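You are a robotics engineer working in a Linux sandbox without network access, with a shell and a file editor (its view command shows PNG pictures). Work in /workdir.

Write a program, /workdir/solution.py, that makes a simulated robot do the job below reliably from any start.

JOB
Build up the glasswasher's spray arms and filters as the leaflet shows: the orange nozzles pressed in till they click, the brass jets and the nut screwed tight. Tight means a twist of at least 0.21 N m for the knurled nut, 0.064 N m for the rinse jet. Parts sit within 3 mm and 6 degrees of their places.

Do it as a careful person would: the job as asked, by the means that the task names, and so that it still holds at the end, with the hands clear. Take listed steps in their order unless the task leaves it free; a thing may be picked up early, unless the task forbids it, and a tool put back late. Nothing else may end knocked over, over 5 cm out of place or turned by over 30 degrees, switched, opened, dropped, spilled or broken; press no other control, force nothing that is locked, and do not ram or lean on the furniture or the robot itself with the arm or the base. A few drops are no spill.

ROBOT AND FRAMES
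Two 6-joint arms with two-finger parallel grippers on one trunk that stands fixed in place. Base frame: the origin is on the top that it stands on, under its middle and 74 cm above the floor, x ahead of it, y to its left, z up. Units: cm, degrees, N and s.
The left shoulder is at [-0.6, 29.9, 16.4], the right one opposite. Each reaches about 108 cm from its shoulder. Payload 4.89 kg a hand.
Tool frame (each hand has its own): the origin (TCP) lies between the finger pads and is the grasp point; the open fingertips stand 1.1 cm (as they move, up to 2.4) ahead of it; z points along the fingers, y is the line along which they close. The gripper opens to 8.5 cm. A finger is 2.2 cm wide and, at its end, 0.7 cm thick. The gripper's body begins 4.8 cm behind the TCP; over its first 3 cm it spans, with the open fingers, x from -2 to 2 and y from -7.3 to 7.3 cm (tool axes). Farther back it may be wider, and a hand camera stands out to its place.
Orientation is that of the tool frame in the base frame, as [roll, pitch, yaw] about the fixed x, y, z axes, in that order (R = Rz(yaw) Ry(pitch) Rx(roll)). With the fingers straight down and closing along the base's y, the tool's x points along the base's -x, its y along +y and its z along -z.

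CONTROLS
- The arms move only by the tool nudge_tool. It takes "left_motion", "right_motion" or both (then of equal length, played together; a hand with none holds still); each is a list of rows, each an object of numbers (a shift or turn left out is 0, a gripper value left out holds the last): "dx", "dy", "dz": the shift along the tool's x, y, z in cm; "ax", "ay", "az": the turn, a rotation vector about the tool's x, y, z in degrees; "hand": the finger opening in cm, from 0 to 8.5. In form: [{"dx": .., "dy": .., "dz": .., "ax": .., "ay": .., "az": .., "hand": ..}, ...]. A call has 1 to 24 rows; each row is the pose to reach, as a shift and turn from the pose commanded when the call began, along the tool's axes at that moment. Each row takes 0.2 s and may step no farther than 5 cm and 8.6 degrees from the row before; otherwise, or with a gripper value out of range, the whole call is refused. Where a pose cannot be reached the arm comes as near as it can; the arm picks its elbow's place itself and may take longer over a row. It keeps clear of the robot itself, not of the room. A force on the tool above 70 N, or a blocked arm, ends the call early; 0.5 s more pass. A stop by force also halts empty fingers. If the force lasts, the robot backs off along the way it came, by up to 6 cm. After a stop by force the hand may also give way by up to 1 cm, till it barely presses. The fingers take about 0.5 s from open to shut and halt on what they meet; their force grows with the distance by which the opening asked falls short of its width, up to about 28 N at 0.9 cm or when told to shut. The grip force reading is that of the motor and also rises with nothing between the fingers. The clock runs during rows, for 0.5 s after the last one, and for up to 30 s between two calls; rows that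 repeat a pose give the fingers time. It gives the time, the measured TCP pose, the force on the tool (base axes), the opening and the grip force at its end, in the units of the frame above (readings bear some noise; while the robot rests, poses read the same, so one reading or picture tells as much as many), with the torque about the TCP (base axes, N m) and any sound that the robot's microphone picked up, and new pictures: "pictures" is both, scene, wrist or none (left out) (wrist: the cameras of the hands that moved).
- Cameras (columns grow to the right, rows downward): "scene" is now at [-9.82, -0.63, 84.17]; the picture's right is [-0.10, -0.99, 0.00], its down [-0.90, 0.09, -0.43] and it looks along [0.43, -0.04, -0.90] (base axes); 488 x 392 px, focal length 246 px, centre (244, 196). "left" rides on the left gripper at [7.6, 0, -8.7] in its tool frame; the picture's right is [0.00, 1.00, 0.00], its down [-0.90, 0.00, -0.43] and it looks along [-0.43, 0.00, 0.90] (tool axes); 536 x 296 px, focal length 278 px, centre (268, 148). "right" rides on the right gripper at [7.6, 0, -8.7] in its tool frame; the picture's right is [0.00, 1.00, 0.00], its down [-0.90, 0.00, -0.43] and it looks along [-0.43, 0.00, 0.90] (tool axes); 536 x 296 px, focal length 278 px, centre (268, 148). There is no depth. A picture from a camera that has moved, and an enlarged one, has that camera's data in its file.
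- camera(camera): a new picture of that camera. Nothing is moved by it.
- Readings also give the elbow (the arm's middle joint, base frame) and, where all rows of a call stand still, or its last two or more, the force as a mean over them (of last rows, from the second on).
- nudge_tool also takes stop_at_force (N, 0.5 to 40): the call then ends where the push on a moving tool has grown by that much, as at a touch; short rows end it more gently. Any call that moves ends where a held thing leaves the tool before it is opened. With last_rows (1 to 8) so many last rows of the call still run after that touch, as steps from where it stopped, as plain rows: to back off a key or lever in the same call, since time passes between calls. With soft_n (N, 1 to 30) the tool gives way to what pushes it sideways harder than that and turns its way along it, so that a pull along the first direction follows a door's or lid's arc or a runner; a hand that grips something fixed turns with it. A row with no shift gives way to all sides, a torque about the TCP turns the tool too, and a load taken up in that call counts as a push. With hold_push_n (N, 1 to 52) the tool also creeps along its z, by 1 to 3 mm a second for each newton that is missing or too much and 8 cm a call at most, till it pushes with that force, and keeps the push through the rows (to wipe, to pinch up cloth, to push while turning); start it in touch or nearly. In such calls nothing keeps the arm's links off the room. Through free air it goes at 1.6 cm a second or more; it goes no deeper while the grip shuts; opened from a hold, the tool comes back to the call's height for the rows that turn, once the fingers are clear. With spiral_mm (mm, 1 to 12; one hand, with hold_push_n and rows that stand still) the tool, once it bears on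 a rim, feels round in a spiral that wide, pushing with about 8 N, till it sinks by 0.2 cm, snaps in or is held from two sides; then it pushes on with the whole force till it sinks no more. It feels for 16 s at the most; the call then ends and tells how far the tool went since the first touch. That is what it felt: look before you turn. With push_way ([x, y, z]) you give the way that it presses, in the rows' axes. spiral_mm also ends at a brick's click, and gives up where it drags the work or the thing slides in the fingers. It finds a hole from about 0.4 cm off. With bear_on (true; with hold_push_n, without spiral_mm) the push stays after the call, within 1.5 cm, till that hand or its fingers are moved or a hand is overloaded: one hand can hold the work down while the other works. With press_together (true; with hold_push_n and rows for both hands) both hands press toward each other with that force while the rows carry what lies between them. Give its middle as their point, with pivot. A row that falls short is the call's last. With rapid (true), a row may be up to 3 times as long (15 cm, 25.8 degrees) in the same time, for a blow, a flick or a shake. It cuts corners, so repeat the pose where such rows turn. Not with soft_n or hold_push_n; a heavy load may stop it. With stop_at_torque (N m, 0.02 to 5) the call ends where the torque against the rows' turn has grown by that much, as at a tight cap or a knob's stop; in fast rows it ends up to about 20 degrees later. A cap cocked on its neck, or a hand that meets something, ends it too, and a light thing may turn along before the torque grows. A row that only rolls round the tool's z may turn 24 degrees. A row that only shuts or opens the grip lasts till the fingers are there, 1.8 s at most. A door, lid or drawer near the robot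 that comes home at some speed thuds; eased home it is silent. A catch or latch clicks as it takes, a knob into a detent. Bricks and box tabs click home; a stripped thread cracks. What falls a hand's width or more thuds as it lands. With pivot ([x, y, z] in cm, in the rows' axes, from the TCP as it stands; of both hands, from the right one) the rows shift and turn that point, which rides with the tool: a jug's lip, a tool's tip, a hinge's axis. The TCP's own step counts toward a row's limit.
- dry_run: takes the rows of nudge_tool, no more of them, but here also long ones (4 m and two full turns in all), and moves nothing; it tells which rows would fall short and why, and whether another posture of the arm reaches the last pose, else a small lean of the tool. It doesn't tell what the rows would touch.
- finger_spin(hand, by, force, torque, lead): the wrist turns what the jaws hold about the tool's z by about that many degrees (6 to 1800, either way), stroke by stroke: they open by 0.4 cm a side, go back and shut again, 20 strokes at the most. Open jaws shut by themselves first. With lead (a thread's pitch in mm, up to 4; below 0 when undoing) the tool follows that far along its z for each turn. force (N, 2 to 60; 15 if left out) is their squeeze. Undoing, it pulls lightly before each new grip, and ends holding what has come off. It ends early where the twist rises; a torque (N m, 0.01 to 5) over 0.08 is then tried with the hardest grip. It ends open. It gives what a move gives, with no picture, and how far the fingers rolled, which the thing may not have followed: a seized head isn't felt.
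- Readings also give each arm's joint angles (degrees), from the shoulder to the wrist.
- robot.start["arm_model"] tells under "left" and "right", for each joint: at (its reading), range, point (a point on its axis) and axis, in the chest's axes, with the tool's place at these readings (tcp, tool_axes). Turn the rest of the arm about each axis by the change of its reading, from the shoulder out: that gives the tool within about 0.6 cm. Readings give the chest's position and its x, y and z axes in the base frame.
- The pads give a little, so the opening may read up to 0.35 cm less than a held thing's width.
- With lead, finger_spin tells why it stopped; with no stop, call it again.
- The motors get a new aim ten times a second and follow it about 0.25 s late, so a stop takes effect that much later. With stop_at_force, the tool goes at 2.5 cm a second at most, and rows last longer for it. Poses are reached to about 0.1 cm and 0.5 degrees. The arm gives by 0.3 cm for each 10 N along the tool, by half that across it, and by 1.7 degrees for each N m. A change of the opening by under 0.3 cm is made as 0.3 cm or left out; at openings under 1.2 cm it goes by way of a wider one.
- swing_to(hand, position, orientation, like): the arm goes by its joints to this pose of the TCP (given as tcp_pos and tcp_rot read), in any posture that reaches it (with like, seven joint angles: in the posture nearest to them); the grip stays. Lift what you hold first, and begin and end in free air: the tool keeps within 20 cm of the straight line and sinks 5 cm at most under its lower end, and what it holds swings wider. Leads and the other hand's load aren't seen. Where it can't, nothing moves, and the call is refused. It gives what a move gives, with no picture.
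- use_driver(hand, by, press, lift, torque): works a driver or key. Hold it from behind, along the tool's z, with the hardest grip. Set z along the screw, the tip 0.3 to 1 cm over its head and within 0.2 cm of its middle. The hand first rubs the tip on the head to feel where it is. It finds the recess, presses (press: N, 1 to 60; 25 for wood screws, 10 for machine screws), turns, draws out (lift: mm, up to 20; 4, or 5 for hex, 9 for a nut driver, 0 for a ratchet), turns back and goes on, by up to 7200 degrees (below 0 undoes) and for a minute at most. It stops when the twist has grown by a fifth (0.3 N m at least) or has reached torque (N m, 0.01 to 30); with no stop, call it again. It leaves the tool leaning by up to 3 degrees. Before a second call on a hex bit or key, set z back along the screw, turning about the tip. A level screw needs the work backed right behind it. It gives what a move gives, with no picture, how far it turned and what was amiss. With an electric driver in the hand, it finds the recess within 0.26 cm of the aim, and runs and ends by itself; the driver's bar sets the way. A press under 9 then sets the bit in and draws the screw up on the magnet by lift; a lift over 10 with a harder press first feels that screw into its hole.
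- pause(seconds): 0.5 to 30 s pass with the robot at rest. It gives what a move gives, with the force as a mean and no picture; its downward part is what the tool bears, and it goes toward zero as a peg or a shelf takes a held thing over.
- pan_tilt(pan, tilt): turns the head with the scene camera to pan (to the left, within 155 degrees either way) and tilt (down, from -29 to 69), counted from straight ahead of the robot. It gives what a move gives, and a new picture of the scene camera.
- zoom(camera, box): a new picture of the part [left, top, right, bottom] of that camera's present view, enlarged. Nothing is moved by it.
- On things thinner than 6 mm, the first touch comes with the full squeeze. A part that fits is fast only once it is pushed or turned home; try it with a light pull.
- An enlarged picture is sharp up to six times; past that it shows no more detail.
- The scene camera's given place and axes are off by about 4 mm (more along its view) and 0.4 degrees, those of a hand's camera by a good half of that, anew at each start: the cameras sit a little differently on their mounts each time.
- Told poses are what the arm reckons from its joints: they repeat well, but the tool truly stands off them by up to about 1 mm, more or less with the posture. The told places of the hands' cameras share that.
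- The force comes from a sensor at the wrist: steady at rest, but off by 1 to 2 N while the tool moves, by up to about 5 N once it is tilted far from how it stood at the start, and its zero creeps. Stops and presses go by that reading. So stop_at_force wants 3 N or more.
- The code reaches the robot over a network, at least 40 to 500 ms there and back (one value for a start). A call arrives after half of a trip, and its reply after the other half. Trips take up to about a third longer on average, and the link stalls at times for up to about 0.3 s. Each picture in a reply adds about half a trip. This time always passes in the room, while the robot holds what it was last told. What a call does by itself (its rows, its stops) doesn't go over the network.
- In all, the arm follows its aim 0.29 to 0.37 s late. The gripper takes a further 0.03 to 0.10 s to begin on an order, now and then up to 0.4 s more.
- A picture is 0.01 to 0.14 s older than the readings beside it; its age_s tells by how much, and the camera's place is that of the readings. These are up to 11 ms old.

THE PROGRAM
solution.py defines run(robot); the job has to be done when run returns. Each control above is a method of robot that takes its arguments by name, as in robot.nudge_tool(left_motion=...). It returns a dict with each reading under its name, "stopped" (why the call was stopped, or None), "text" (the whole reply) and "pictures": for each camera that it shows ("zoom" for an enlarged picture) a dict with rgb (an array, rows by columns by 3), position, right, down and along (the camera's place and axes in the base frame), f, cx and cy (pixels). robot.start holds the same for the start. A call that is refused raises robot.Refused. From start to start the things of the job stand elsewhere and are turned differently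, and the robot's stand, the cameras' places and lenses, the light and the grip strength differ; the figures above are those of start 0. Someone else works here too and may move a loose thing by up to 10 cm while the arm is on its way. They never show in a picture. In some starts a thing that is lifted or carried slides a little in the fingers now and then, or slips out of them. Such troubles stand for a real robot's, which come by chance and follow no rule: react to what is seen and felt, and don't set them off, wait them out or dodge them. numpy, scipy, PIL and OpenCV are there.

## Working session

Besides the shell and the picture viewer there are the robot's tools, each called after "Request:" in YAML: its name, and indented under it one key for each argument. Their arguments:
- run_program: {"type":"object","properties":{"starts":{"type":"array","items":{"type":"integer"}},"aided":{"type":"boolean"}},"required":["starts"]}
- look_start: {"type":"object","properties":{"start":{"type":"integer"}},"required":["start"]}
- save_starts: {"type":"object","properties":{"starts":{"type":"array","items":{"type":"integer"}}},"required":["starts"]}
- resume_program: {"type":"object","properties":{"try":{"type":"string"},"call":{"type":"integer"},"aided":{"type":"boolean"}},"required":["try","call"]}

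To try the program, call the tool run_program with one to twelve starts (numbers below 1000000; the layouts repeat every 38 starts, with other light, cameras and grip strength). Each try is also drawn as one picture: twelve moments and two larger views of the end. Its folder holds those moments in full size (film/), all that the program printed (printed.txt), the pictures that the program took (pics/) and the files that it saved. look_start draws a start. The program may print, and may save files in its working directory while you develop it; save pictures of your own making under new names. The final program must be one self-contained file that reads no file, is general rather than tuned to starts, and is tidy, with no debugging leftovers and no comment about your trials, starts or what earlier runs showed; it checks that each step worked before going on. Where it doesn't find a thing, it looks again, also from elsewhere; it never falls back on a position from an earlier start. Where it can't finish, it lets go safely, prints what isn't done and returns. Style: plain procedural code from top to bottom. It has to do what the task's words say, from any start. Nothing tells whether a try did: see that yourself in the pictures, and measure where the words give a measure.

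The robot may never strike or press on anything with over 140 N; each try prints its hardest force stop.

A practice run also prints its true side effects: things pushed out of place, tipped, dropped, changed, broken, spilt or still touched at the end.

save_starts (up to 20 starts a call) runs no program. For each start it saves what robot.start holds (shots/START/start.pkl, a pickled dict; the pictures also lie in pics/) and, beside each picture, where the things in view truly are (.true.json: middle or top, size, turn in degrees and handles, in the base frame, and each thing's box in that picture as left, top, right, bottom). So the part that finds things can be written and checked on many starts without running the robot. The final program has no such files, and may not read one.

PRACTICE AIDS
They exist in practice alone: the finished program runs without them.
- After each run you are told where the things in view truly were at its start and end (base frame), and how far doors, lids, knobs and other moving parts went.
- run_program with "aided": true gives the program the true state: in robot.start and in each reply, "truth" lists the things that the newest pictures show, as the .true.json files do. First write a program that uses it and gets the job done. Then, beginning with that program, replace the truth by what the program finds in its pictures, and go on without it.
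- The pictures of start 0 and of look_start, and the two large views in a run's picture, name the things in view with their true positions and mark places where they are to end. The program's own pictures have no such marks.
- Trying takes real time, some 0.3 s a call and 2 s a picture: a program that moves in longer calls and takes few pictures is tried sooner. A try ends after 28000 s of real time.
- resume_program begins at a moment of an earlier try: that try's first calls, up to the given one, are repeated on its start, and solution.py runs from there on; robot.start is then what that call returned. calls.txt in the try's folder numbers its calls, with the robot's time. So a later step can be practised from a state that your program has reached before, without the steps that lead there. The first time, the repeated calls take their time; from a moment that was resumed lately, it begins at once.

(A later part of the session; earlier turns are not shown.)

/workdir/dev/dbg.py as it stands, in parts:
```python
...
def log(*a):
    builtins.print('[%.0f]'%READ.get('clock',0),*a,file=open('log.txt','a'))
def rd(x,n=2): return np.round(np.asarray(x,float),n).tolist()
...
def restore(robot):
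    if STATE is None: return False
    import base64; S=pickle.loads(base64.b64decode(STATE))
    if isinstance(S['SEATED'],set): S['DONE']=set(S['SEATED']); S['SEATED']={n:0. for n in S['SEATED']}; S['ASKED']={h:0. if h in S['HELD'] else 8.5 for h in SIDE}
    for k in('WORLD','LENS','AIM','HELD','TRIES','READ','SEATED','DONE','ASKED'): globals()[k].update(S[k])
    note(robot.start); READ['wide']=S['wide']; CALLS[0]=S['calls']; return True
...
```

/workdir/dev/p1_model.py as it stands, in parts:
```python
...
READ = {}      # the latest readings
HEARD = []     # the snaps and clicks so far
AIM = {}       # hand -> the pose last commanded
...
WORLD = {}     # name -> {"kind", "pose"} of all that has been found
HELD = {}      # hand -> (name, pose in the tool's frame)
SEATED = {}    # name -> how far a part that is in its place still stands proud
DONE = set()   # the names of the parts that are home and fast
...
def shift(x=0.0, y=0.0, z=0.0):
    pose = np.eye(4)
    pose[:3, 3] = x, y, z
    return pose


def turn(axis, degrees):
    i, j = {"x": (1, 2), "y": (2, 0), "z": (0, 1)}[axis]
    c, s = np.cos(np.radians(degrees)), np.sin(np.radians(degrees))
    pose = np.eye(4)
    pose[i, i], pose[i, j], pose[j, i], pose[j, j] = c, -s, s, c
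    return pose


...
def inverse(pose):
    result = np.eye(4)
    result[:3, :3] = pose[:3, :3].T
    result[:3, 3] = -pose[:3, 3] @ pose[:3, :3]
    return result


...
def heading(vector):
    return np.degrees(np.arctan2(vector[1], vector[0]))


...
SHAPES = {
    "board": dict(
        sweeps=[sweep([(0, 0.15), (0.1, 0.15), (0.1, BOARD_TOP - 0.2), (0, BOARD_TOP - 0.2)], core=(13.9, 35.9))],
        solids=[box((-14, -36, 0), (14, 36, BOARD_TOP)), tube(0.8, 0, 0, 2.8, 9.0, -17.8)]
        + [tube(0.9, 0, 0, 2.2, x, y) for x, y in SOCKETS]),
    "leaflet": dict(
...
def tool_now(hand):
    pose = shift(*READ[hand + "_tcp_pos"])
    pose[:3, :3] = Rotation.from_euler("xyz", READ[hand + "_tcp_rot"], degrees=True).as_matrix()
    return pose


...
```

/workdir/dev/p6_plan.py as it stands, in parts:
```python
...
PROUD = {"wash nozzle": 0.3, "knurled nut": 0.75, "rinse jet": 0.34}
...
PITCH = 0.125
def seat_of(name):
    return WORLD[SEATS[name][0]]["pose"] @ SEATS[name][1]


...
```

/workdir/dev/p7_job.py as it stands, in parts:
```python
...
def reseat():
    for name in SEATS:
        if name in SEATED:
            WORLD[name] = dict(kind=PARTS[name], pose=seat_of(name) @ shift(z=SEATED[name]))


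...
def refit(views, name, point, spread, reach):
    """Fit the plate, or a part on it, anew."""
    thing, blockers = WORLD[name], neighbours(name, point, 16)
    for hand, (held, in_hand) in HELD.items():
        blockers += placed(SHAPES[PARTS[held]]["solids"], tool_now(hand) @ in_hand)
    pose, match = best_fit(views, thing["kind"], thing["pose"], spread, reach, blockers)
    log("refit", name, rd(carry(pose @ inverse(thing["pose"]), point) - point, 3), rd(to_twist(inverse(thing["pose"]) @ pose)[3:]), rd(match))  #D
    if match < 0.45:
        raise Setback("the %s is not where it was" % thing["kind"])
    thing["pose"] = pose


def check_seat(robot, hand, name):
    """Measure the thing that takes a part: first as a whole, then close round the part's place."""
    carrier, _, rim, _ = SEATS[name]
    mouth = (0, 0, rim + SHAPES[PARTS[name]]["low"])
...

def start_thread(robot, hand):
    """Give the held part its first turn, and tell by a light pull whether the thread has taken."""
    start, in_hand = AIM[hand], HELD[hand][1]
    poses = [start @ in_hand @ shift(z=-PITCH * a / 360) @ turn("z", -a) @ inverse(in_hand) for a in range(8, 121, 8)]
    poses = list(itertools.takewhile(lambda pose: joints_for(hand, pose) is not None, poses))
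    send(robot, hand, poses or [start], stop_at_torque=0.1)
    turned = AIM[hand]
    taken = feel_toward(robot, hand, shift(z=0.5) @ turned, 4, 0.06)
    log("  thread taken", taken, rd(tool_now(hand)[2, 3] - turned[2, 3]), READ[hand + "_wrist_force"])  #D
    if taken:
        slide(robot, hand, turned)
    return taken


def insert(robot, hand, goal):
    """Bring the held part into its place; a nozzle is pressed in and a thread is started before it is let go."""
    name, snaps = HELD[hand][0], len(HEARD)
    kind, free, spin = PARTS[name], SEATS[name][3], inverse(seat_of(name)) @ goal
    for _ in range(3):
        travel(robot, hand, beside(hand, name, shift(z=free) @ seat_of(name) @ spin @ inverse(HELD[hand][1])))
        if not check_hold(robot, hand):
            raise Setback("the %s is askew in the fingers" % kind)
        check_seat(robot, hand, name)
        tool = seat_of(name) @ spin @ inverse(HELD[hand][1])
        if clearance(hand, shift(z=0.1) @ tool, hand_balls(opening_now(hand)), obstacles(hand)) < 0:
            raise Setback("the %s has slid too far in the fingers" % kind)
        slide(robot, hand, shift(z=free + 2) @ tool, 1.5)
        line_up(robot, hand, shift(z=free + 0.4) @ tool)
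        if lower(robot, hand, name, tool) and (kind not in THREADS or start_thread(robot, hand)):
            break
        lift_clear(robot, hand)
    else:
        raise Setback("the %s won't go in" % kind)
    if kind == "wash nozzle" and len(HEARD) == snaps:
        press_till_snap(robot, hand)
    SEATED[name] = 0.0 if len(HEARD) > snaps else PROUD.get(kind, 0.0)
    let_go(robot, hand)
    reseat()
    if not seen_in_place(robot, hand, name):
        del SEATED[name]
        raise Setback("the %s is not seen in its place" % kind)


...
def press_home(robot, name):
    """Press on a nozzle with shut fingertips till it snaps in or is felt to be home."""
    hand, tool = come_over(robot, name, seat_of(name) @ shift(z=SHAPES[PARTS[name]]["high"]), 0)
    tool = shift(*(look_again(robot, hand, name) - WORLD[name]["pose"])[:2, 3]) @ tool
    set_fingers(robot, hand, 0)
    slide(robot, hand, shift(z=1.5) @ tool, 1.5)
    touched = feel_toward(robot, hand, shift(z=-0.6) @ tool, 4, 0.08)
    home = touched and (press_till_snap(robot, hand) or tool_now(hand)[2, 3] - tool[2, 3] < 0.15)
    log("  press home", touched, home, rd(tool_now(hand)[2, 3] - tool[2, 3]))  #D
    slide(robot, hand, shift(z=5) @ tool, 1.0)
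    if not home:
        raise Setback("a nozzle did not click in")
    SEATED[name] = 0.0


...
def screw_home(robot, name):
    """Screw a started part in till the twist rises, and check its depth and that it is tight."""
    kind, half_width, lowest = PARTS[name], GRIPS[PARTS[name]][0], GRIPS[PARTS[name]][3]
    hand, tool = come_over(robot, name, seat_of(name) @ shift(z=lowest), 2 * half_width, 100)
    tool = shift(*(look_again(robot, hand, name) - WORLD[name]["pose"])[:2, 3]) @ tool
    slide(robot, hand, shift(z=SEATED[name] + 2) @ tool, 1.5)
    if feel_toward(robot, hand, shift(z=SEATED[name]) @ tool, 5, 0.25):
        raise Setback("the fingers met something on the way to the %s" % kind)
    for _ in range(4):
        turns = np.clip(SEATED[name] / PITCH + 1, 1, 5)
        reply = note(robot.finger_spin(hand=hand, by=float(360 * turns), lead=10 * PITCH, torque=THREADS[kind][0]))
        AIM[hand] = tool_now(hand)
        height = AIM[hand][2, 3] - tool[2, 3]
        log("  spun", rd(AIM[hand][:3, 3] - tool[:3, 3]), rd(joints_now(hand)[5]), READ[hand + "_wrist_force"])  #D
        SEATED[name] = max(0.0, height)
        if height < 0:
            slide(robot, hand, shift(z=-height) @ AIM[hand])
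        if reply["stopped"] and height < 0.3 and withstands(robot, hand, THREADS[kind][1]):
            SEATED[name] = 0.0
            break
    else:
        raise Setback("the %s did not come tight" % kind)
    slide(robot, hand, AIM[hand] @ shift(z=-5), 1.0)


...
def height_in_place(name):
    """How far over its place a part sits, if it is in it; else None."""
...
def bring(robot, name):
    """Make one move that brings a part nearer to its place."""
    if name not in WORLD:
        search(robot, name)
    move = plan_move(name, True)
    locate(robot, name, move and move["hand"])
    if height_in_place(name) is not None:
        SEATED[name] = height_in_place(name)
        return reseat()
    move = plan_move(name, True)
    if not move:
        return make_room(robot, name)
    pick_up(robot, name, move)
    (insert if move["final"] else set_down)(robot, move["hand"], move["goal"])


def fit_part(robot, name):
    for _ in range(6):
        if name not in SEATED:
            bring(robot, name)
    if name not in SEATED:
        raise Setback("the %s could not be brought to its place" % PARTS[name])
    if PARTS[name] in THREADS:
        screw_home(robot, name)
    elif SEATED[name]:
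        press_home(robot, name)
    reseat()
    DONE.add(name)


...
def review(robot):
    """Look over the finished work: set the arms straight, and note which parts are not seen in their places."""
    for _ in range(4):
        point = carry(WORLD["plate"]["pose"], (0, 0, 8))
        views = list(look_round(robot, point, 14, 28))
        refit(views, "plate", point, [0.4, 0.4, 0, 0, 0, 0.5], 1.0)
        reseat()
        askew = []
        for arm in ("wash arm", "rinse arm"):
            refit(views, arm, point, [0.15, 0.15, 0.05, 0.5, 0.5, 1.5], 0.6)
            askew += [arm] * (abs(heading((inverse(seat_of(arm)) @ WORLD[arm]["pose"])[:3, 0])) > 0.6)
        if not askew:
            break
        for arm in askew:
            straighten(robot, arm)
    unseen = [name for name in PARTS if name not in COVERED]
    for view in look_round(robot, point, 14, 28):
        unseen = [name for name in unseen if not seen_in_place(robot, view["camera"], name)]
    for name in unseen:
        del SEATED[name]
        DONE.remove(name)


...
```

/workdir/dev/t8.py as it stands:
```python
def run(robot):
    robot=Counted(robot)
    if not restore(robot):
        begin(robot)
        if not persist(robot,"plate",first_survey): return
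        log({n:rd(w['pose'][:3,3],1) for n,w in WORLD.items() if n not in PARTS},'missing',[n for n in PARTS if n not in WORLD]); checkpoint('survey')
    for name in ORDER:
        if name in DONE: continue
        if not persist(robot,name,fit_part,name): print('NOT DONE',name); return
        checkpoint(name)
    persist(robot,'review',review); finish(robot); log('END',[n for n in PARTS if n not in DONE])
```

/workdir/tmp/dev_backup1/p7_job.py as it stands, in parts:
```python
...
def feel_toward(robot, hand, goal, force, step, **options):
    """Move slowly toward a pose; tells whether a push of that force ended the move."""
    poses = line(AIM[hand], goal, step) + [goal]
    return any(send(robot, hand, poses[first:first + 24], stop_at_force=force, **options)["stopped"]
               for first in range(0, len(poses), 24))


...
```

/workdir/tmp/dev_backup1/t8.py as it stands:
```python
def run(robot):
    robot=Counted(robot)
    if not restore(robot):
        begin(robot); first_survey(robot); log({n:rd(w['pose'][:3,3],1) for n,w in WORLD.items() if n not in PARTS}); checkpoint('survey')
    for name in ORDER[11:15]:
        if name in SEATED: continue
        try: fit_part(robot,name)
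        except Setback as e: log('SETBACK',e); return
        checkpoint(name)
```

```bash
cd /workdir; cat runs/022_start0/log.txt | cut -c1-300
```

```text
[972] pull True 0.01 [-0.2, -0.4, 0.3]
[974] down 0.0 [-0.3, -0.5, 0.9]
[977] pull True 0.0 [0.0, -0.2, 0.1]
[979] down -0.01 [0.0, -0.5, 0.9]
[984]   thread taken True -0.01 [0.4, -0.1, -0.2]
[986] True
[987] pull True -0.06 [0.4, -0.1, -0.1]
[989] down -0.06 [0.3, -0.3, 0.7]
[994] in place? rinse jet 1 [-0.08, 0.1, 0.01, 0.01, -0.37, -0.0] 0.96
[994] True
[1002] again [-0.09, 0.12, 0.0, 0.02, 0.01, 0.0] 0.89
[1007]     finger_spin {'hand': 'left', 'by': 1339.2, 'lead': 1.25, 'torque': 0.1} ['fingers rolled: 947.0', 'strokes: 8', 'stopped: the twist at the wrist rose to the torque asked for']
[1077]   spun [0.08, 0.01, -0.11] -9.8 [0.5, -0.1, 0.9]
[1082]   twist 1.0 0.11 rest 0.0
```

```bash
cd /workdir; python3 - <<'E'
def sub(f,a,b,n=1):
    s=open(f).read(); assert s.count(a)>=1,(f,a); open(f,'w').write(s.replace(a,b) if n==0 else s.replace(a,b,n))
f='dev/p7_job.py'
sub('dev/p1_model.py','# name -> how far a part that is in its place still stands proud','# name -> pose, relative to its place, of a part that has been put there')
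sub(f,'seat_of(name) @ shift(z=SEATED[name]))','seat_of(name) @ SEATED[name])')
sub(f,'''    thing["pose"] = pose


def check_seat''','''    thing["pose"] = pose
    if "holes" in SHAPES[thing["kind"]]:
        SEATED[name] = turn("z", heading((inverse(seat_of(name)) @ pose)[:3, 0]))


def check_seat''')
s=open(f).read()
a=s.index('def start_thread('); b=s.index('def insert(')
s=s[:a]+'''def thread_holds(robot, hand):
    """Tell by a light pull whether the held part's thread has taken."""
    height = tool_now(hand)[2, 3]
    stopped = feel_toward(robot, hand, shift(z=0.6) @ AIM[hand], 4, 0.06)
    log("  thread taken", stopped, rd(tool_now(hand)[2, 3] - height), READ[hand + "_wrist_force"])  #D
    return stopped and tool_now(hand)[2, 3] - height < 0.25


'''+s[b:]
open(f,'w').write(s)
sub(f,'start_thread(robot, hand)','thread_holds(robot, hand)')
sub(f,'SEATED[name] = 0.0 if len(HEARD) > snaps else PROUD.get(kind, 0.0)','SEATED[name] = shift(z=0 if kind == "wash nozzle" and len(HEARD) > snaps else PROUD.get(kind, 0))')
sub(f,'''did not click in")
    SEATED[name] = 0.0''','''did not click in")
    SEATED[name] = shift()''')
sub(f,'''shift(z=SEATED[name] + 2) @ tool''','''shift(z=SEATED[name][2, 3] + 2) @ tool''')
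sub(f,'''shift(z=SEATED[name]) @ tool''','''SEATED[name] @ tool''')
sub(f,'SEATED[name] / PITCH','SEATED[name][2, 3] / PITCH')
sub(f,'SEATED[name] = max(0.0, height)','SEATED[name] = shift(z=max(0, height))')
sub(f,'''            SEATED[name] = 0.0
            break''','''            SEATED[name] = shift()
            break''')
sub(f,'SEATED[name] = height_in_place(name)','SEATED[name] = shift(z=height_in_place(name))')
sub(f,'elif SEATED[name]:','elif SEATED[name][2, 3]:')
sub(f,'''askew += [arm] * (abs(heading((inverse(seat_of(arm)) @ WORLD[arm]["pose"])[:3, 0])) > 0.6)''','''askew += [arm] * int(abs(heading(SEATED[arm][:3, 0])) > 0.6)
        reseat()''')
sub('dev/dbg.py',"{n:0. for n in S['SEATED']}","{n:shift() for n in S['SEATED']}")
E
dev/mk.sh t8.py
```

```text
(no output)
```

Request:
run_program:
  starts: [0,3,7,16]
  aided: true

```text
start 0: the program ran to its end; ended at 3922 s after 1514 calls; force stops 0; side effects: none; picture: runs/023_start0/film.png
truly, at the start (base frame, cm): sump plate middle [30.9, 2.5, 8.9], turned -90.0 degrees; overflow pipe middle [41.7, -17.8, 5.7], turned -95.0 degrees; bearing ring middle [27.7, -29.2, 1.7], turned -12.0 degrees; wash arm middle [27.6, 20.1, 2.4], turned 179.0 degrees; spacer sleeve middle [37.0, -37.4, 1.1], turned -79.0 degrees; rinse arm middle [40.1, 31.5, 2.2], turned 5.0 degrees; thrust washer middle [53.2, -29.4, 0.5], turned 111.0 degrees; knurled nut middle [16.9, -18.7, 2.2], turned 53.0 degrees; wash nozzle middle [19.4, 26.7, 2.0], turned 1.0 degrees; spray arm leaflet middle [56.4, 1.0, 13.3], turned -90.0 degrees; blue parts board middle [30.5, 1.0, 1.4], turned -90.0 degrees
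truly, at the end (base frame, cm): sump plate middle [30.9, 2.5, 8.9], turned -90.0 degrees; filter cup middle [25.7, 12.0, 4.9], turned -166.0 degrees; fine sieve middle [25.7, 12.1, 5.5], turned 34.0 degrees; overflow pipe middle [24.3, -9.0, 7.5], turned -65.0 degrees; bearing ring middle [30.9, 2.5, 7.1], turned 30.0 degrees; wash arm middle [30.9, 2.5, 8.8], turned 90.0 degrees; spacer sleeve middle [37.0, -37.4, 1.1], turned -79.0 degrees; rinse arm middle [40.1, 31.5, 2.2], turned 5.0 degrees; thrust washer middle [53.2, -29.4, 0.5], turned 111.0 degrees; knurled nut middle [16.9, -18.7, 2.2], turned 53.0 degrees; wash nozzle middle [30.8, -8.2, 9.5], turned -21.0 degrees; wash nozzle middle [30.8, -5.1, 9.5], turned 26.0 degrees; wash nozzle middle [26.0, 10.8, 7.1], turned -63.0 degrees; wash nozzle middle [30.9, 10.1, 9.5], turned 149.0 degrees; wash nozzle middle [30.9, -2.0, 9.5], turned -8.0 degrees; wash nozzle middle [30.9, 7.0, 9.5], turned -5.0 degrees
truly, parts that move: pizza box inner wall turns from 90 (shut) to 0 (open) degrees: 0 at the start, 0 to 0 on the way, 0 at the end; pizza box left front ear turns from 90 (shut) to 0 (open) degrees: -0 at the start, -0 to -0 on the way, -0 at the end; pizza box wall top turns from 90 (shut) to 0 (open) degrees: 0 at the start, 0 to 0 on the way, 0 at the end; pizza box right front ear turns from 90 (shut) to 0 (open) degrees: -0 at the start, -0 to -0 on the way, -0 at the end
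wash nozzle 5: the wash nozzle is not seen in its place
wash nozzle 5: the wash nozzle is not where it was
wash nozzle 5: the wash nozzle is not where it was
wash nozzle 6: the wash nozzle is not seen in its place
wash nozzle 6: the wash nozzle is not where it was
wash nozzle 6: there is no room to grip the wash nozzle
wash nozzle 6: the wash nozzle is not where it was
wash nozzle 6: the wash nozzle is not where it was
wash nozzle 6: the wash nozzle is not where it was
wash nozzle 6: the wash nozzle is nowhere to be seen
wash nozzle 6: the wash nozzle is not where it was
wash nozzle 6: the wash nozzle is nowhere to be seen
wash nozzle 6: the wash nozzle is nowhere to be seen
NOT DONE wash nozzle 6

start 3: the program ran to its end; ended at 693 s after 311 calls; force stops 0; side effects: none; picture: runs/023_start3/film.png
truly, at the start (base frame, cm): sump plate middle [33.3, 1.0, 8.9], turned -90.0 degrees; filter cup middle [39.6, -36.8, 2.5], turned 121.0 degrees; fine sieve middle [39.5, -22.5, 3.3], turned -90.0 degrees; overflow pipe middle [39.5, -16.8, 5.7], turned -90.0 degrees; bearing ring middle [26.0, -31.6, 1.7], turned 53.0 degrees; wash arm middle [30.5, 21.5, 2.4], turned 0.0 degrees; spacer sleeve middle [49.4, -24.4, 1.1], turned -36.0 degrees; rinse arm middle [31.3, 31.8, 2.2], turned 155.0 degrees; thrust washer middle [37.0, -30.0, 1.7], turned 9.0 degrees; spray arm leaflet middle [56.4, 1.0, 13.3], turned -90.0 degrees; blue parts board middle [30.5, 1.0, 1.4], turned -90.0 degrees
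truly, at the end (base frame, cm): sump plate middle [33.3, 1.0, 8.9], turned -90.0 degrees; filter cup middle [28.2, 10.5, 4.9], turned -92.0 degrees; fine sieve middle [28.2, 10.4, 5.5], turned -74.0 degrees; overflow pipe middle [26.7, -10.4, 7.5], turned -104.0 degrees; bearing ring middle [33.3, 1.0, 7.1], turned 113.0 degrees; wash arm middle [28.2, 17.4, 2.4], turned 0.0 degrees; spacer sleeve middle [49.4, -24.4, 1.1], turned -36.0 degrees; rinse arm middle [31.3, 31.8, 2.2], turned 155.0 degrees; thrust washer middle [37.0, -30.0, 1.7], turned 9.0 degrees; knurled nut middle [19.2, -32.8, 2.2], turned 129.0 degrees; wash nozzle middle [20.0, 5.6, 2.0], turned 63.0 degrees; wash nozzle middle [14.8, 7.4, 0.8], turned 167.0 degrees; wash nozzle middle [10.7, 15.2, 0.8], turned -120.0 degrees; wash nozzle middle [10.7, 0.7, 0.8], turned -33.0 degrees; wash nozzle middle [14.9, 11.0, 0.8], turned 38.0 degrees; blue parts board middle [30.5, 1.0, 1.4], turned -90.0 degrees
wash arm: the wash arm has slid too far in the fingers
wash arm: the wash arm has moved
wash arm: there is no room to grip the wash arm
wash arm: there is no room to grip the wash arm
wash arm: there is no room to grip the wash arm
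wash arm: there is no room to grip the wash arm
wash arm: there is no room to grip the wash arm
wash arm: there is no room to grip the wash arm
wash arm: there is no room to grip the wash arm
wash arm: there is no room to grip the wash arm
NOT DONE wash arm

start 7: the program ran to its end; ended at 4271 s after 1625 calls; force stops 0; side effects: none; picture: runs/023_start7/film.png
truly, at the start (base frame, cm): sump plate middle [33.3, -4.0, 8.9], turned -90.0 degrees; filter cup middle [34.2, -38.6, 3.1], turned -175.0 degrees; fine sieve middle [46.9, -33.1, 2.1], turned -6.0 degrees; overflow pipe middle [39.5, -21.8, 5.7], turned -90.0 degrees; bearing ring middle [32.5, -24.8, 1.7], turned 56.0 degrees; wash arm middle [30.5, 16.5, 2.4], turned 0.0 degrees; spacer sleeve middle [38.2, -44.8, 1.1], turned 177.0 degrees; rinse arm middle [30.5, 24.0, 2.2], turned 0.0 degrees; thrust washer middle [56.7, -40.9, 0.5], turned -3.0 degrees; knurled nut middle [15.3, -21.4, 1.2], turned 50.0 degrees; spray arm leaflet middle [56.4, -1.4, 13.3], turned -89.0 degrees; blue parts board middle [30.5, -4.0, 1.4], turned -90.0 degrees
truly, at the end (base frame, cm): sump plate middle [33.3, -4.0, 8.9], turned -90.0 degrees; filter cup middle [28.1, 5.5, 4.9], turned -160.0 degrees; fine sieve middle [28.1, 5.4, 5.5], turned 39.0 degrees; overflow pipe middle [26.7, -15.5, 7.5], turned -76.0 degrees; bearing ring middle [33.4, -4.0, 7.1], turned 71.0 degrees; wash arm middle [33.4, -4.0, 8.8], turned -89.0 degrees; spacer sleeve middle [38.2, -44.8, 1.1], turned 177.0 degrees; rinse arm middle [30.5, 24.0, 2.2], turned 0.0 degrees; knurled nut middle [15.3, -21.4, 1.2], turned 50.0 degrees; wash nozzle middle [33.5, -11.6, 9.5], turned -2.0 degrees; wash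 nozzle middle [33.3, 3.6, 9.5], turned 49.0 degrees; wash nozzle middle [33.6, 7.0, 9.9], turned -118.0 degrees; wash nozzle middle [33.4, -8.5, 9.5], turned 6.0 degrees; wash nozzle middle [33.3, 0.5, 9.5], turned 80.0 degrees; rinse jet middle [30.0, 16.5, 2.2], turned 23.0 degrees; rinse jet middle [10.9, -4.4, 1.0], turned -128.0 degrees
truly, parts that move: pizza box inner wall turns from 90 (shut) to 0 (open) degrees: 0 at the start, 0 to 0 on the way, 0 at the end; pizza box right front ear turns from 90 (shut) to 0 (open) degrees: -0 at the start, -0 to -0 on the way, -0 at the end
wash nozzle 2: the left arm fell short
wash nozzle 2: the wash nozzle is not seen in its place
wash nozzle 6: the wash nozzle is not seen in its place
wash nozzle 6: the wash nozzle is not where it was
wash nozzle 6: the wash nozzle is not where it was
wash nozzle 6: the wash nozzle is not where it was
wash nozzle 6: the wash nozzle is not where it was
wash nozzle 6: the wash nozzle is nowhere to be seen
wash nozzle 6: the wash nozzle is nowhere to be seen
wash nozzle 6: the wash nozzle is nowhere to be seen
wash nozzle 6: the wash nozzle is nowhere to be seen
wash nozzle 6: the wash nozzle is nowhere to be seen
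NOT DONE wash nozzle 6

start 16: the program ran to its end; ended at 1642 s after 797 calls; force stops 0; side effects: none; picture: runs/023_start16/film.png
truly, at the start (base frame, cm): sump plate middle [33.3, 1.0, 8.9], turned -90.0 degrees; filter cup middle [31.6, -40.0, 1.9], turned -153.0 degrees; fine sieve middle [36.7, -27.9, 3.3], turned -178.0 degrees; overflow pipe middle [39.5, -16.8, 5.7], turned -90.0 degrees; bearing ring middle [46.9, -39.4, 0.5], turned -43.0 degrees; wash arm middle [30.5, 21.5, 2.4], turned 0.0 degrees; spacer sleeve middle [32.8, -16.9, 2.3], turned 113.0 degrees; rinse arm middle [26.5, 29.0, 2.2], turned -2.0 degrees; thrust washer middle [47.3, -30.9, 0.5], turned 127.0 degrees; knurled nut middle [14.0, -25.8, 1.0], turned -20.0 degrees; spray arm leaflet middle [56.3, 0.2, 13.3], turned -90.0 degrees; blue parts board middle [30.5, 1.0, 1.4], turned -90.0 degrees
truly, at the end (base frame, cm): sump plate middle [33.3, 1.0, 8.9], turned -90.0 degrees; filter cup middle [28.2, 10.5, 4.9], turned -122.0 degrees; fine sieve middle [28.3, 10.5, 5.5], turned -119.0 degrees; wash arm middle [33.3, 1.0, 8.8], turned -90.0 degrees; rinse arm middle [33.3, 1.0, 13.2], turned 0.0 degrees; thrust washer middle [33.3, 1.0, 14.7], turned 172.0 degrees; knurled nut middle [14.0, -25.8, 1.0], turned -20.0 degrees; rinse jet middle [14.1, -19.7, 1.0], turned -171.0 degrees; rinse jet middle [12.4, -9.7, 0.9], turned -144.0 degrees; rinse jet middle [15.0, 1.7, 1.0], turned -174.0 degrees; rinse jet middle [12.3, -7.8, 1.0], turned 167.0 degrees; blue parts board middle [30.5, 1.0, 1.4], turned -90.0 degrees
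bearing ring: the bearing ring has moved
wash nozzle 3: the left arm fell short
knurled nut: the fingers missed the knurled nut
knurled nut: the knurled nut is not where it was
knurled nut: the knurled nut is not where it was
knurled nut: the knurled nut is not where it was
knurled nut: the knurled nut is not where it was
knurled nut: the knurled nut is not where it was
knurled nut: the knurled nut is not where it was
knurled nut: the knurled nut is not where it was
knurled nut: the knurled nut is not where it was
knurled nut: the knurled nut is not where it was
NOT DONE knurled nut
```

```bash
cd /workdir; grep -n "" runs/023_start0/log.txt | sed -n '/CHECKPOINT.*wash arm/,$p' | grep -v "refit plate\|again" | cut -c1-210 | sed 's/^[0-9]*://' | head -130
```

```text
[429] == CHECKPOINT 178 wash arm
[448] located wash nozzle 1 [10.21, 15.87, 0.8] 90.0 0.91
[448] PLAN wash nozzle 1 right [24.11, 22.73, 1.99] lean 90.0 slant 0.0 0.0 spare 1.2 cost 2.14
[482] set down -0.0
[496] located wash nozzle 1 [23.99, 22.79, 1.99] 90.0 0.96
[496] PLAN wash nozzle 1 right [22.5, 33.0, 2.09] lean 0.0 slant 30.0 60.0 spare 1.2 cost 4.2
[517] hold [0.06, -0.02, -0.01, -0.3, 0.64, 0.0] 0.92
[526] set down 0.03
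[543] located wash nozzle 1 [22.49, 33.06, 2.34] 0.0 0.94
[543] PLAN wash nozzle 1 right final lean 0.0 slant 0.0 0.0 spare 1.2 cost 1.19
[567] hold [-0.02, 0.03, -0.02, 0.16, 0.12, 0.0] 0.87
[567] refit wash arm [-0.07, 0.011, 0.017] [-0.03, 0.14, -0.43] 0.92
[567] refit wash arm [0.002, 0.019, 0.0] [-0.0, 0.0, 0.01] 0.97
[583]   at [0.049, 0.005, 0.286] [-0.5, 0.0, 2.0]
[587]    send right 2 None {} |  ['heard: snap']
[587]   pressed 0.6 [-0.03, 0.0, -0.35] [1.0, -0.2, 5.9] 1
[593] in place? wash nozzle 1 [0.05, 0.08, 0.02, -0.21, 0.34, 0.0] 0.98
[593] == CHECKPOINT 244 wash nozzle 1
[612] located wash nozzle 2 [15.22, -27.07, 1.15] 180.0 0.87
[612] PLAN wash nozzle 2 left [30.11, -30.2, 2.51] lean 115.0 slant 40.0 25.0 spare 1.2 cost 3.64
[643] set down -0.15
[656] located wash nozzle 2 [30.52, -30.03, 1.99] 90.0 0.9
[656] PLAN wash nozzle 2 left [30.0, -30.0, 2.09] lean 0.0 slant 30.0 60.0 spare 1.2 cost 3.84
[679] hold [-0.01, 0.04, 0.05, -0.11, 0.02, -0.0] 0.8
[687] set down 0.06
[702] located wash nozzle 2 [30.05, -29.95, 2.34] 0.0 0.92
[702] PLAN wash nozzle 2 left final lean 0.0 slant 0.0 0.0 spare 1.2 cost 1.19
[730] hold [0.03, -0.05, 0.09, 0.32, 0.41, 0.0] 0.82
[730] refit wash arm [0.034, -0.026, -0.001] [-0.02, 0.02, -0.48] 0.92
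[730] refit wash arm [-0.004, -0.007, -0.0] [-0.0, -0.0, -0.0] 0.98
[742]   at [-0.02, -0.058, 0.545] [-0.2, -0.3, 2.1]
[749]    send left 2 None {} |  ['heard: snap']
[749]   pressed 0.9 [0.04, -0.02, -0.67] [-1.3, 0.3, 7.8] 1
[755] in place? wash nozzle 2 [-0.09, 0.01, 0.02, 0.22, -0.66, 0.0] 0.93
[755] == CHECKPOINT 309 wash nozzle 2
[773] located wash nozzle 3 [19.42, 26.85, 1.99] 90.0 0.93
[773] PLAN wash nozzle 3 right [24.1, 25.73, 1.99] lean 90.0 slant 0.0 0.0 spare 1.2 cost 1.86
[803] set down -0.03
[817] located wash nozzle 3 [24.09, 25.49, 1.99] 90.0 0.96
[817] PLAN wash nozzle 3 right [24.0, 25.5, 2.09] lean 0.0 slant 40.0 50.0 spare 1.2 cost 3.67
[840] hold [0.06, 0.03, -0.13, 0.11, 0.43, 0.0] 0.95
[849] set down 0.02
[865] located wash nozzle 3 [23.98, 25.42, 2.34] 0.0 0.94
[865] PLAN wash nozzle 3 right final lean 0.0 slant 0.0 0.0 spare 1.2 cost 1.13
[883] hold [-0.02, 0.03, -0.01, 0.33, 0.25, -0.0] 0.83
[883] refit wash arm [0.118, 0.012, -0.018] [-0.01, -0.02, 0.72] 0.82
[883] refit wash arm [-0.003, -0.023, 0.003] [0.0, 0.01, 0.01] 0.89
[895]   at [0.088, 0.034, 0.798] [-0.1, 0.3, 0.8]
[900]   at [-0.012, 0.014, 0.238] [-0.9, 0.3, 2.1]
[905]    send right 2 None {} |  ['heard: snap']
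[905]   pressed 0.6 [0.02, 0.02, -0.42] [-1.4, -0.7, 6.3] 1
[911] in place? wash nozzle 3 [0.08, -0.01, 0.02, -0.0, 1.14, 0.0] 0.98
[911] == CHECKPOINT 374 wash nozzle 3
[927] located wash nozzle 4 [9.71, -5.14, 0.8] 90.0 0.94
[927] PLAN wash nozzle 4 left [24.0, -30.0, 2.09] lean 0.0 slant 40.0 50.0 spare 1.2 cost 4.43
[950] hold [-0.24, -0.04, 0.02, 0.73, -0.14, -0.0] 0.84
[958] set down 0.17
[971] located wash nozzle 4 [24.12, -30.08, 2.34] 0.0 0.92
[971] PLAN wash nozzle 4 left final lean 0.0 slant 0.0 0.0 spare 1.2 cost 1.16
[992] hold [-0.04, -0.05, 0.07, 0.49, 0.24, -0.0] 0.82
[992] refit wash arm [0.029, 0.026, -0.017] [-0.05, 0.07, -0.17] 0.83
[992] refit wash arm [0.002, 0.007, 0.002] [-0.0, -0.0, -0.0] 0.9
[1002]   at [0.06, 0.0, 0.819] [0.3, -0.3, 1.8]
[1004]   at [0.09, -0.02, 0.729] [0.7, -0.2, 2.2]
[1015]   at [-0.15, 0.25, 0.239] [-0.2, -0.7, 2.6]
[1030]   pressed 1.8 [0.09, -0.1, -0.75] [-1.1, 4.9, 29.7] 0
[1036] in place? wash nozzle 4 [0.04, 0.09, -0.0, -1.25, 0.53, 0.0] 0.74
[1056]    send left 2 None {} |  ['heard: snap']
[1056]   pressed 0.9 [0.07, -0.11, -0.62] [1.6, -1.7, 8.1] 1
[1057]   press home True True -0.17
[1059] == CHECKPOINT 442 wash nozzle 4
[1076] located wash nozzle 5 [15.25, -3.01, 0.8] 90.0 0.92
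[1076] PLAN wash nozzle 5 right [31.73, -19.6, 1.99] lean 90.0 slant 0.0 0.0 spare 1.2 cost 4.73
[1111] set down 0.02
[1131] located wash nozzle 5 [31.54, -19.33, 1.99] 90.0 0.88
[1131] PLAN wash nozzle 5 left [30.0, -30.0, 2.09] lean 0.0 slant 30.0 60.0 spare 1.2 cost 4.21
[1152] hold [0.04, 0.08, 0.09, 0.04, -0.07, -0.0] 0.82
[1161] set down 0.05
[1175] located wash nozzle 5 [30.14, -30.01, 2.34] 0.0 0.93
[1175] PLAN wash nozzle 5 left final lean 0.0 slant 0.0 0.0 spare 1.2 cost 1.09
[1195] hold [-0.02, -0.01, -0.06, 0.62, 0.83, -0.0] 0.81
[1195] refit wash arm [0.133, -0.102, 0.029] [-0.04, 0.12, 0.68] 0.95
[1195] refit wash arm [-0.003, 0.014, 0.005] [-0.0, 0.01, 0.0] 0.84
[1211]   at [0.132, -0.017, 0.458] [0.7, -0.1, 3.5]
[1226]   pressed 1.8 [0.06, -0.13, -0.81] [1.3, -0.9, 24.7] 0
[1232] in place? wash nozzle 5 [0.2, 0.49, -0.02, -0.24, 0.14, -0.0] 0.3
[1232] SETBACK wash nozzle 5 the wash nozzle is not seen in its place
[1242] survey plate [-0.02, -0.02, -0.0, 0.0, -0.0, -0.06] 0.82
[1242] survey {'spacer sleeve': [37.0, -37.5, 1.1, 0.89], 'rinse arm': [40.1, 31.5, 2.2, 0.91], 'thrust washer': [53.2, -29.5, 0.5, 0.98], 'knurled nut': [16.8, -18.7, 2.1, 0.91], 'wash nozzle 5': [32.6, -8
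[1266] located wash nozzle 5 [30.81, -8.33, 6.04] 165.9 0.0
[1281] located wash nozzle 5 [30.9, -8.08, 4.81] 13.77 0.0
[1296] located wash nozzle 5 [32.24, -8.33, 6.71] 160.51 0.27
[1296] SETBACK wash nozzle 5 the wash nozzle is not where it was
[1308] survey plate [-0.02, -0.02, -0.0, 0.0, -0.0, -0.06] 0.82
[1308] survey {'spacer sleeve': [37.0, -37.5, 1.1, 0.88], 'rinse arm': [40.1, 31.5, 2.2, 0.91], 'thrust washer': [52.4, -29.1, 1.6, 0.98], 'knurled nut': [35.2, -36.6, 1.1, 0.73], 'wash nozzle 5': [9.6, 3.2
[1334] located wash nozzle 5 [30.54, -7.82, 9.94] 38.6 0.95
[1349] located wash nozzle 5 [31.23, -6.71, 5.75] 108.76 0.0
[1349] SETBACK wash nozzle 5 the wash nozzle is not where it was
[1359] survey plate [-0.02, -0.02, -0.0, 0.0, -0.0, -0.06] 0.82
[1359] survey {'spacer sleeve': [37.0, -37.5, 1.1, 0.89], 'rinse arm': [40.1, 31.5, 2.2, 0.91], 'thrust washer': [53.2, -29.5, 0.5, 0.97], 'knurled nut': [35.2, -36.6, 1.1, 0.73], 'wash nozzle 5': [9.6, 3.2
[1382] located wash nozzle 5 [31.01, -7.13, 5.87] 5.45 0.0
[1398] located wash nozzle 5 [30.5, -7.84, 9.95] 38.7 0.89
[1410] located wash nozzle 5 [30.52, -7.83, 10.02] 38.84 0.92
[1410] PLAN wash nozzle 5 right final lean 0.0 slant 39.0 0.0 spare 1.2 cost 3.31
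[1435] hold [0.1, 0.05, -0.13, -0.38, -0.31, 0.0] 0.84
[1435] refit wash arm [-0.067, 0.012, 0.005] [0.01, 0.05, -0.13] 0.78
[1435] refit wash arm [-0.011, 0.012, 0.002] [-0.0, 0.01, 0.0] 0.85
[1449]   at [0.037, 0.022, 0.087] [-0.9, 0.5, 3.0]
[1454]    send right 2 None {} |  ['heard: snap']
[1454]   pressed 0.75 [0.0, -0.02, -0.56] [-1.4, 2.9, 7.0] 1
[1462] in place? wash nozzle 5 [0.07, -0.01, 0.02, -0.23, 0.85, 0.0] 0.99
[1462] == CHECKPOINT 622 wash nozzle 5
[1490] located wash nozzle 6 [9.59, 3.19, 0.8] 90.0 0.93
[1490] PLAN wash nozzle 6 right [24.15, 22.7, 1.99] lean 90.0 slant 15.0 15.0 spare 1.2 cost 3.27
[1526] set down 0.03
[1540] located wash nozzle 6 [23.73, 22.6, 1.99] 90.0 0.99
[1540] PLAN wash nozzle 6 right [22.5, 28.5, 2.09] lean 0.0 slant 30.0 60.0 spare 1.2 cost 4.1
[1560] hold [0.09, 0.03, -0.03, 0.67, -0.21, -0.0] 0.89
[1569] set down 0.02
[1587] located wash nozzle 6 [22.41, 28.57, 2.34] 0.0 0.93
[1587] PLAN wash nozzle 6 right final lean 0.0 slant 0.0 0.0 spare 1.2 cost 1.1
[1603] hold [-0.02, 0.05, 0.04, 0.18, -0.25, -0.0] 0.87
[1603] refit wash arm [0.028, 0.023, -0.014] [0.02, 0.06, -0.08] 0.85
[1603] refit wash arm [0.001, -0.007, 0.0] [-0.0, -0.0, -0.0] 0.84
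[1614]   at [0.111, 0.022, 0.604] [0.2, 0.3, 1.6]
[1619]   at [0.121, 0.052, 0.544] [-0.2, 0.0, 3.1]
[1634]   pressed 1.8 [0.1, 0.1, -0.93] [-1.2, -1.5, 21.5] 0
[1642] in place? wash nozzle 6 [-0.28, -0.2, -0.01, 0.12, -0.13, -0.0] 0.31
[1642] SETBACK wash nozzle 6 the wash nozzle is not seen in its place
[1651] survey plate [-0.04, 0.0, -0.0, 0.0, -0.0, -0.14] 0.82
```

```bash
cd /workdir; for s in 7 16; do echo "=== $s"; sed -n '/CHECKPOINT.*wash arm/,$p' runs/023_start$s/log.txt | grep "  at \|pressed\|press home\|SETBACK\|in place\|final\|send.*joint\|reach" | cut -c1-170 | head -60; done; echo; sed -n '/CHECKPOINT.*bearing ring/,$p' runs/023_start3/log.txt | cut -c1-170 | head -24
```

```text
=== 7
[522] PLAN wash nozzle 1 left final lean 0.0 slant 0.0 0.0 spare 1.2 cost 1.16
[552]   at [0.005, -0.045, 0.546] [-0.3, -2.0, 0.0]
[558]   pressed 0.9 [0.03, 0.01, -0.64] [-2.2, -0.5, 5.4] 1
[564] in place? wash nozzle 1 [0.05, -0.02, 0.01, -0.2, 0.34, 0.0] 0.97
[568]    send left 10 None {} |  ['left hand out of reach, approached as far as the arm can: row 9 (row 9: the arm would meet the other arm; short by 0.7 cm and 0.0 degre
[587]    send left 23 None {} |  ["left hand out of reach, approached as far as the arm can: row 3 (row 3: the arm would meet the robot's body; short by 0.3 cm and 4.0 de
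[587] SETBACK wash nozzle 2 the left arm fell short
[681] PLAN wash nozzle 2 left final lean 0.0 slant 0.0 0.0 spare 1.2 cost 1.47
[710]   at [-0.005, -0.015, 0.569] [-0.5, -0.8, 0.5]
[715]   at [0.035, -0.005, 0.309] [-0.8, -0.5, 1.7]
[718]   pressed 0.6 [-0.02, -0.02, -0.4] [0.4, 0.2, 5.3] 1
[724] in place? wash nozzle 2 [0.48, -0.03, -0.01, 0.33, 0.14, -0.0] 0.98
[724] SETBACK wash nozzle 2 the wash nozzle is not seen in its place
[799]   pressed 1.2 [0.02, 0.0, -0.15] [-2.7, 3.7, 26.5] 0
[801]   press home True True -0.12
[916] PLAN wash nozzle 3 left final lean 0.0 slant 0.0 0.0 spare 1.2 cost 1.09
[942]   at [0.031, 0.079, 0.764] [-0.6, 0.6, 0.9]
[944]   at [0.021, 0.079, 0.744] [-0.1, 1.3, 1.0]
[956]   at [0.011, 0.109, 0.314] [0.2, -1.1, 0.6]
[961]   pressed 0.75 [-0.03, -0.01, -0.45] [0.4, -0.7, 6.9] 1
[966] in place? wash nozzle 3 [0.08, 0.06, 0.0, 0.5, 0.71, -0.0] 0.98
[1069] PLAN wash nozzle 4 right final lean 0.0 slant 0.0 0.0 spare 1.2 cost 1.12
[1096]   at [0.043, 0.055, 0.628] [-0.9, 1.5, 1.8]
[1102]   at [0.033, 0.085, 0.118] [-0.9, 0.3, 2.6]
[1107]   pressed 0.75 [0.0, -0.02, -0.5] [-1.6, -0.8, 8.0] 1
[1113] in place? wash nozzle 4 [-0.04, 0.21, 0.0, -0.18, -1.14, 0.0] 0.98
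[1236] PLAN wash nozzle 5 left final lean 0.0 slant 0.0 0.0 spare 1.2 cost 1.09
[1266]   at [-0.067, 0.032, 0.655] [-1.0, -2.1, -0.1]
[1271]   at [-0.017, 0.042, 0.175] [-1.2, -0.1, 1.6]
[1278]   pressed 0.9 [0.03, 0.0, -0.57] [-3.1, 1.2, 7.6] 1
[1284] in place? wash nozzle 5 [-0.01, -0.12, 0.02, 0.24, 1.0, -0.0] 0.97
[1451] PLAN wash nozzle 6 right final lean 0.0 slant 0.0 0.0 spare 1.2 cost 1.1
[1477]   at [-0.057, 0.047, 0.584] [-1.0, -0.5, 2.1]
[1481]   at [-0.017, 0.077, 0.424] [-1.2, -1.1, 2.8]
[1494]   pressed 1.65 [0.12, 0.12, -0.43] [-2.4, -1.3, 28.5] 0
[1501] in place? wash nozzle 6 [0.07, -0.29, 0.01, 0.4, -0.01, -0.0] 0.43
[1501] SETBACK wash nozzle 6 the wash nozzle is not seen in its place
[1554] SETBACK wash nozzle 6 the wash nozzle is not where it was
[1704] SETBACK wash nozzle 6 the wash nozzle is not where it was
[1868] SETBACK wash nozzle 6 the wash nozzle is not where it was
[2056] SETBACK wash nozzle 6 the wash nozzle is not where it was
[2512] SETBACK wash nozzle 6 the wash nozzle is nowhere to be seen
[2956] SETBACK wash nozzle 6 the wash nozzle is nowhere to be seen
[3390] SETBACK wash nozzle 6 the wash nozzle is nowhere to be seen
[3827] SETBACK wash nozzle 6 the wash nozzle is nowhere to be seen
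[4271] SETBACK wash nozzle 6 the wash nozzle is nowhere to be seen
=== 16
[531] PLAN wash nozzle 1 right final lean 0.0 slant 0.0 0.0 spare 1.2 cost 1.18
[555]   at [-0.007, -0.064, 0.618] [0.8, 0.5, 2.0]
[560]   at [0.043, -0.034, 0.358] [0.3, 0.2, 1.6]
[563]   pressed 0.6 [-0.02, -0.01, -0.38] [0.2, -1.3, 6.4] 1
[569] in place? wash nozzle 1 [0.04, 0.04, 0.02, 0.11, 0.8, -0.0] 0.99
[668] PLAN wash nozzle 2 left final lean 0.0 slant 0.0 0.0 spare 1.2 cost 1.19
[704]   at [0.078, -0.022, 0.284] [0.1, -0.2, 2.0]
[707]   pressed 0.6 [-0.01, 0.01, -0.4] [-0.9, 1.0, 8.1] 1
[713] in place? wash nozzle 2 [-0.1, 0.07, 0.02, 0.28, -0.27, -0.0] 0.96
[726]    send left 13 None {} |  ['left hand out of reach, approached as far as the arm can: row 5 (row 5: the arm would meet the other arm; short by 0.3 cm and 4.0 degre
[726] SETBACK wash nozzle 3 the left arm fell short
[832] PLAN wash nozzle 3 left final lean 0.0 slant 0.0 0.0 spare 1.2 cost 1.68
[863]   at [0.059, -0.026, 0.743] [0.5, -0.1, 2.6]
[868]   at [-0.051, 0.014, 0.183] [-0.3, -0.7, 3.5]
[872]   pressed 0.6 [0.05, 0.0, -0.41] [-1.0, 0.9, 7.1] 1
[877] in place? wash nozzle 3 [-0.07, 0.06, 0.01, 0.35, 0.53, 0.0] 0.96
[992] PLAN wash nozzle 4 right final lean 0.0 slant 0.0 0.0 spare 1.2 cost 1.1
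[1015]   at [0.007, -0.064, 0.585] [-0.2, -0.7, 2.4]
[1019]   at [-0.003, -0.064, 0.285] [-0.3, -0.3, 2.8]
[1023]   pressed 0.6 [0.03, 0.0, -0.47] [-0.8, -1.1, 7.2] 1
[1028] in place? wash nozzle 4 [-0.05, -0.01, 0.0, 0.18, -1.01, -0.0] 0.99
[1077] PLAN wash nozzle 5 right final lean 0.0 slant 0.0 0.0 spare 1.2 cost 1.15
[1106]   at [0.078, 0.004, 0.107] [0.0, 0.6, 3.1]
[1110]   pressed 0.75 [0.01, -0.01, -0.57] [0.4, -0.5, 8.7] 1
[1116] in place? wash nozzle 5 [0.07, -0.03, 0.01, 0.17, 0.84, -0.0] 0.97
[1181] PLAN wash nozzle 6 left final lean 0.0 slant 0.0 0.0 spare 1.2 cost 1.16
[1211]   at [0.126, 0.058, 0.645] [0.8, -0.4, 2.6]
[1216]   at [0.076, -0.022, 0.125] [-0.8, 0.2, 3.5]
[1221]   pressed 0.75 [-0.03, -0.01, -0.53] [-0.6, 0.6, 8.7] 1
[1226] in place? wash nozzle 6 [-0.08, 0.19, 0.02, 0.04, -0.92, 0.0] 0.92
[1234] PLAN spacer sleeve left final lean 0.0 slant 0.0 0.0 spare 1.2 cost 0.88
[1273]   at [0.008, 0.004, -0.011] [0.3, 0.2, 1.6]
[1277] in place? spacer sleeve [0.0, 0.02, 0.02, 0.05, -0.15, 0.0] 0.8
[1292] PLAN rinse arm right final lean 0.0 slant 0.0 0.0 spare 1.2 cost 1.73
[1325]   at [0.026, -0.008, 0.036] [0.1, 1.0, -1.6]
[1329] in place? rinse arm [0.01, -0.02, 0.0, 0.09, -0.07, 0.08] 0.93
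[1338] PLAN thrust washer right final lean 0.0 slant 0.0 0.0 spare 1.2 cost 1.14
[1368]   at [0.054, -0.016, -0.083] [0.2, 0.1, 1.2]
[1373] in place? thrust washer [0.01, -0.06, -0.01, -0.26, 0.32, -0.0] 0.9
[1386] PLAN knurled nut left final lean 0.0 slant 0.0 0.0 spare 1.2 cost 0.71
[1395]    send left 3 None {} |  ['left hand out of reach, approached as far as the arm can: row 1 (row 1: the arm would meet the other arm; short by 0.6 cm and 0.0 degre
[1396]    send left 16 None {'stop_at_force': 5} |  ['left hand out of reach, approached as far as the arm can: row 2 (row 2: the arm would meet the other arm; short by 0
[1397] SETBACK knurled nut the fingers missed the knurled nut
[1420] SETBACK knurled nut the knurled nut is not where it was
[1442] SETBACK knurled nut the knurled nut is not where it was
[1464] SETBACK knurled nut the knurled nut is not where it was
[1486] SETBACK knurled nut the knurled nut is not where it was
[1510] SETBACK knurled nut the knurled nut is not where it was
[1550] SETBACK knurled nut the knurled nut is not where it was
[1578] SETBACK knurled nut the knurled nut is not where it was
[1606] SETBACK knurled nut the knurled nut is not where it was
[1642] SETBACK knurled nut the knurled nut is not where it was

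[322] == CHECKPOINT 144 bearing ring
[336] located wash arm [30.55, 21.59, 2.39] 0.0 0.9
[336] PLAN wash arm left final lean 0.0 slant 20.0 20.0 spare 1.2 cost 3.18
[344] again [0.01, -0.02, 0.0, -0.01, -0.02, -0.14] 1.0
[356] hold [-0.11, 0.09, -0.01, -0.31, -1.07, 0.03] 0.86
[356] refit plate [0.02, 0.005, -0.0] [-0.0, -0.0, -0.06] 0.81
[356] refit plate [0.026, 0.027, -0.0] [0.0, -0.0, 0.0] 0.77
[356] SETBACK wash arm the wash arm has slid too far in the fingers
[364] hold [0.13, -0.05, -0.0, 0.04, 0.85, -0.05] 0.94
[371] set down 0.03
[381] survey plate [-0.03, 0.03, -0.0, -0.0, -0.0, 0.19] 0.86
[381] survey {'wash arm': [29.9, 20.9, 2.4, 0.99], 'spacer sleeve': [49.6, -24.3, 1.1, 0.89], 'rinse arm': [31.3, 31.9, 2.2, 0.92], 'thrust washer': [36.9, -29.8, 2.1, 0.
[404] located wash arm [30.04, 20.97, 2.39] 0.0 0.97
[404] PLAN wash arm left final lean 0.0 slant 20.0 20.0 spare 1.2 cost 3.36
[410] again [-0.14, -0.04, -0.0, 0.0, -0.01, -0.09] 0.21
[410] SETBACK wash arm the wash arm has moved
[419] survey plate [-0.04, 0.03, -0.0, -0.0, -0.0, 0.19] 0.86
[419] survey {'wash arm': [28.2, 17.4, 2.4, 0.98], 'spacer sleeve': [49.6, -24.3, 1.1, 0.89], 'rinse arm': [31.2, 31.9, 2.2, 0.92], 'thrust washer': [36.9, -29.8, 2.1, 0.
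[444] located wash arm [28.28, 17.43, 2.39] 0.0 0.85
[444] SETBACK wash arm there is no room to grip the wash arm
[455] survey plate [-0.03, 0.03, -0.0, -0.0, -0.0, 0.19] 0.86
[455] survey {'wash arm': [28.2, 17.4, 2.4, 0.98], 'spacer sleeve': [49.6, -24.3, 1.1, 0.89], 'rinse arm': [31.2, 31.9, 2.2, 0.92], 'thrust washer': [36.9, -29.8, 2.1, 0.
[477] located wash arm [28.26, 17.4, 2.39] 0.0 0.98
[477] SETBACK wash arm there is no room to grip the wash arm
```

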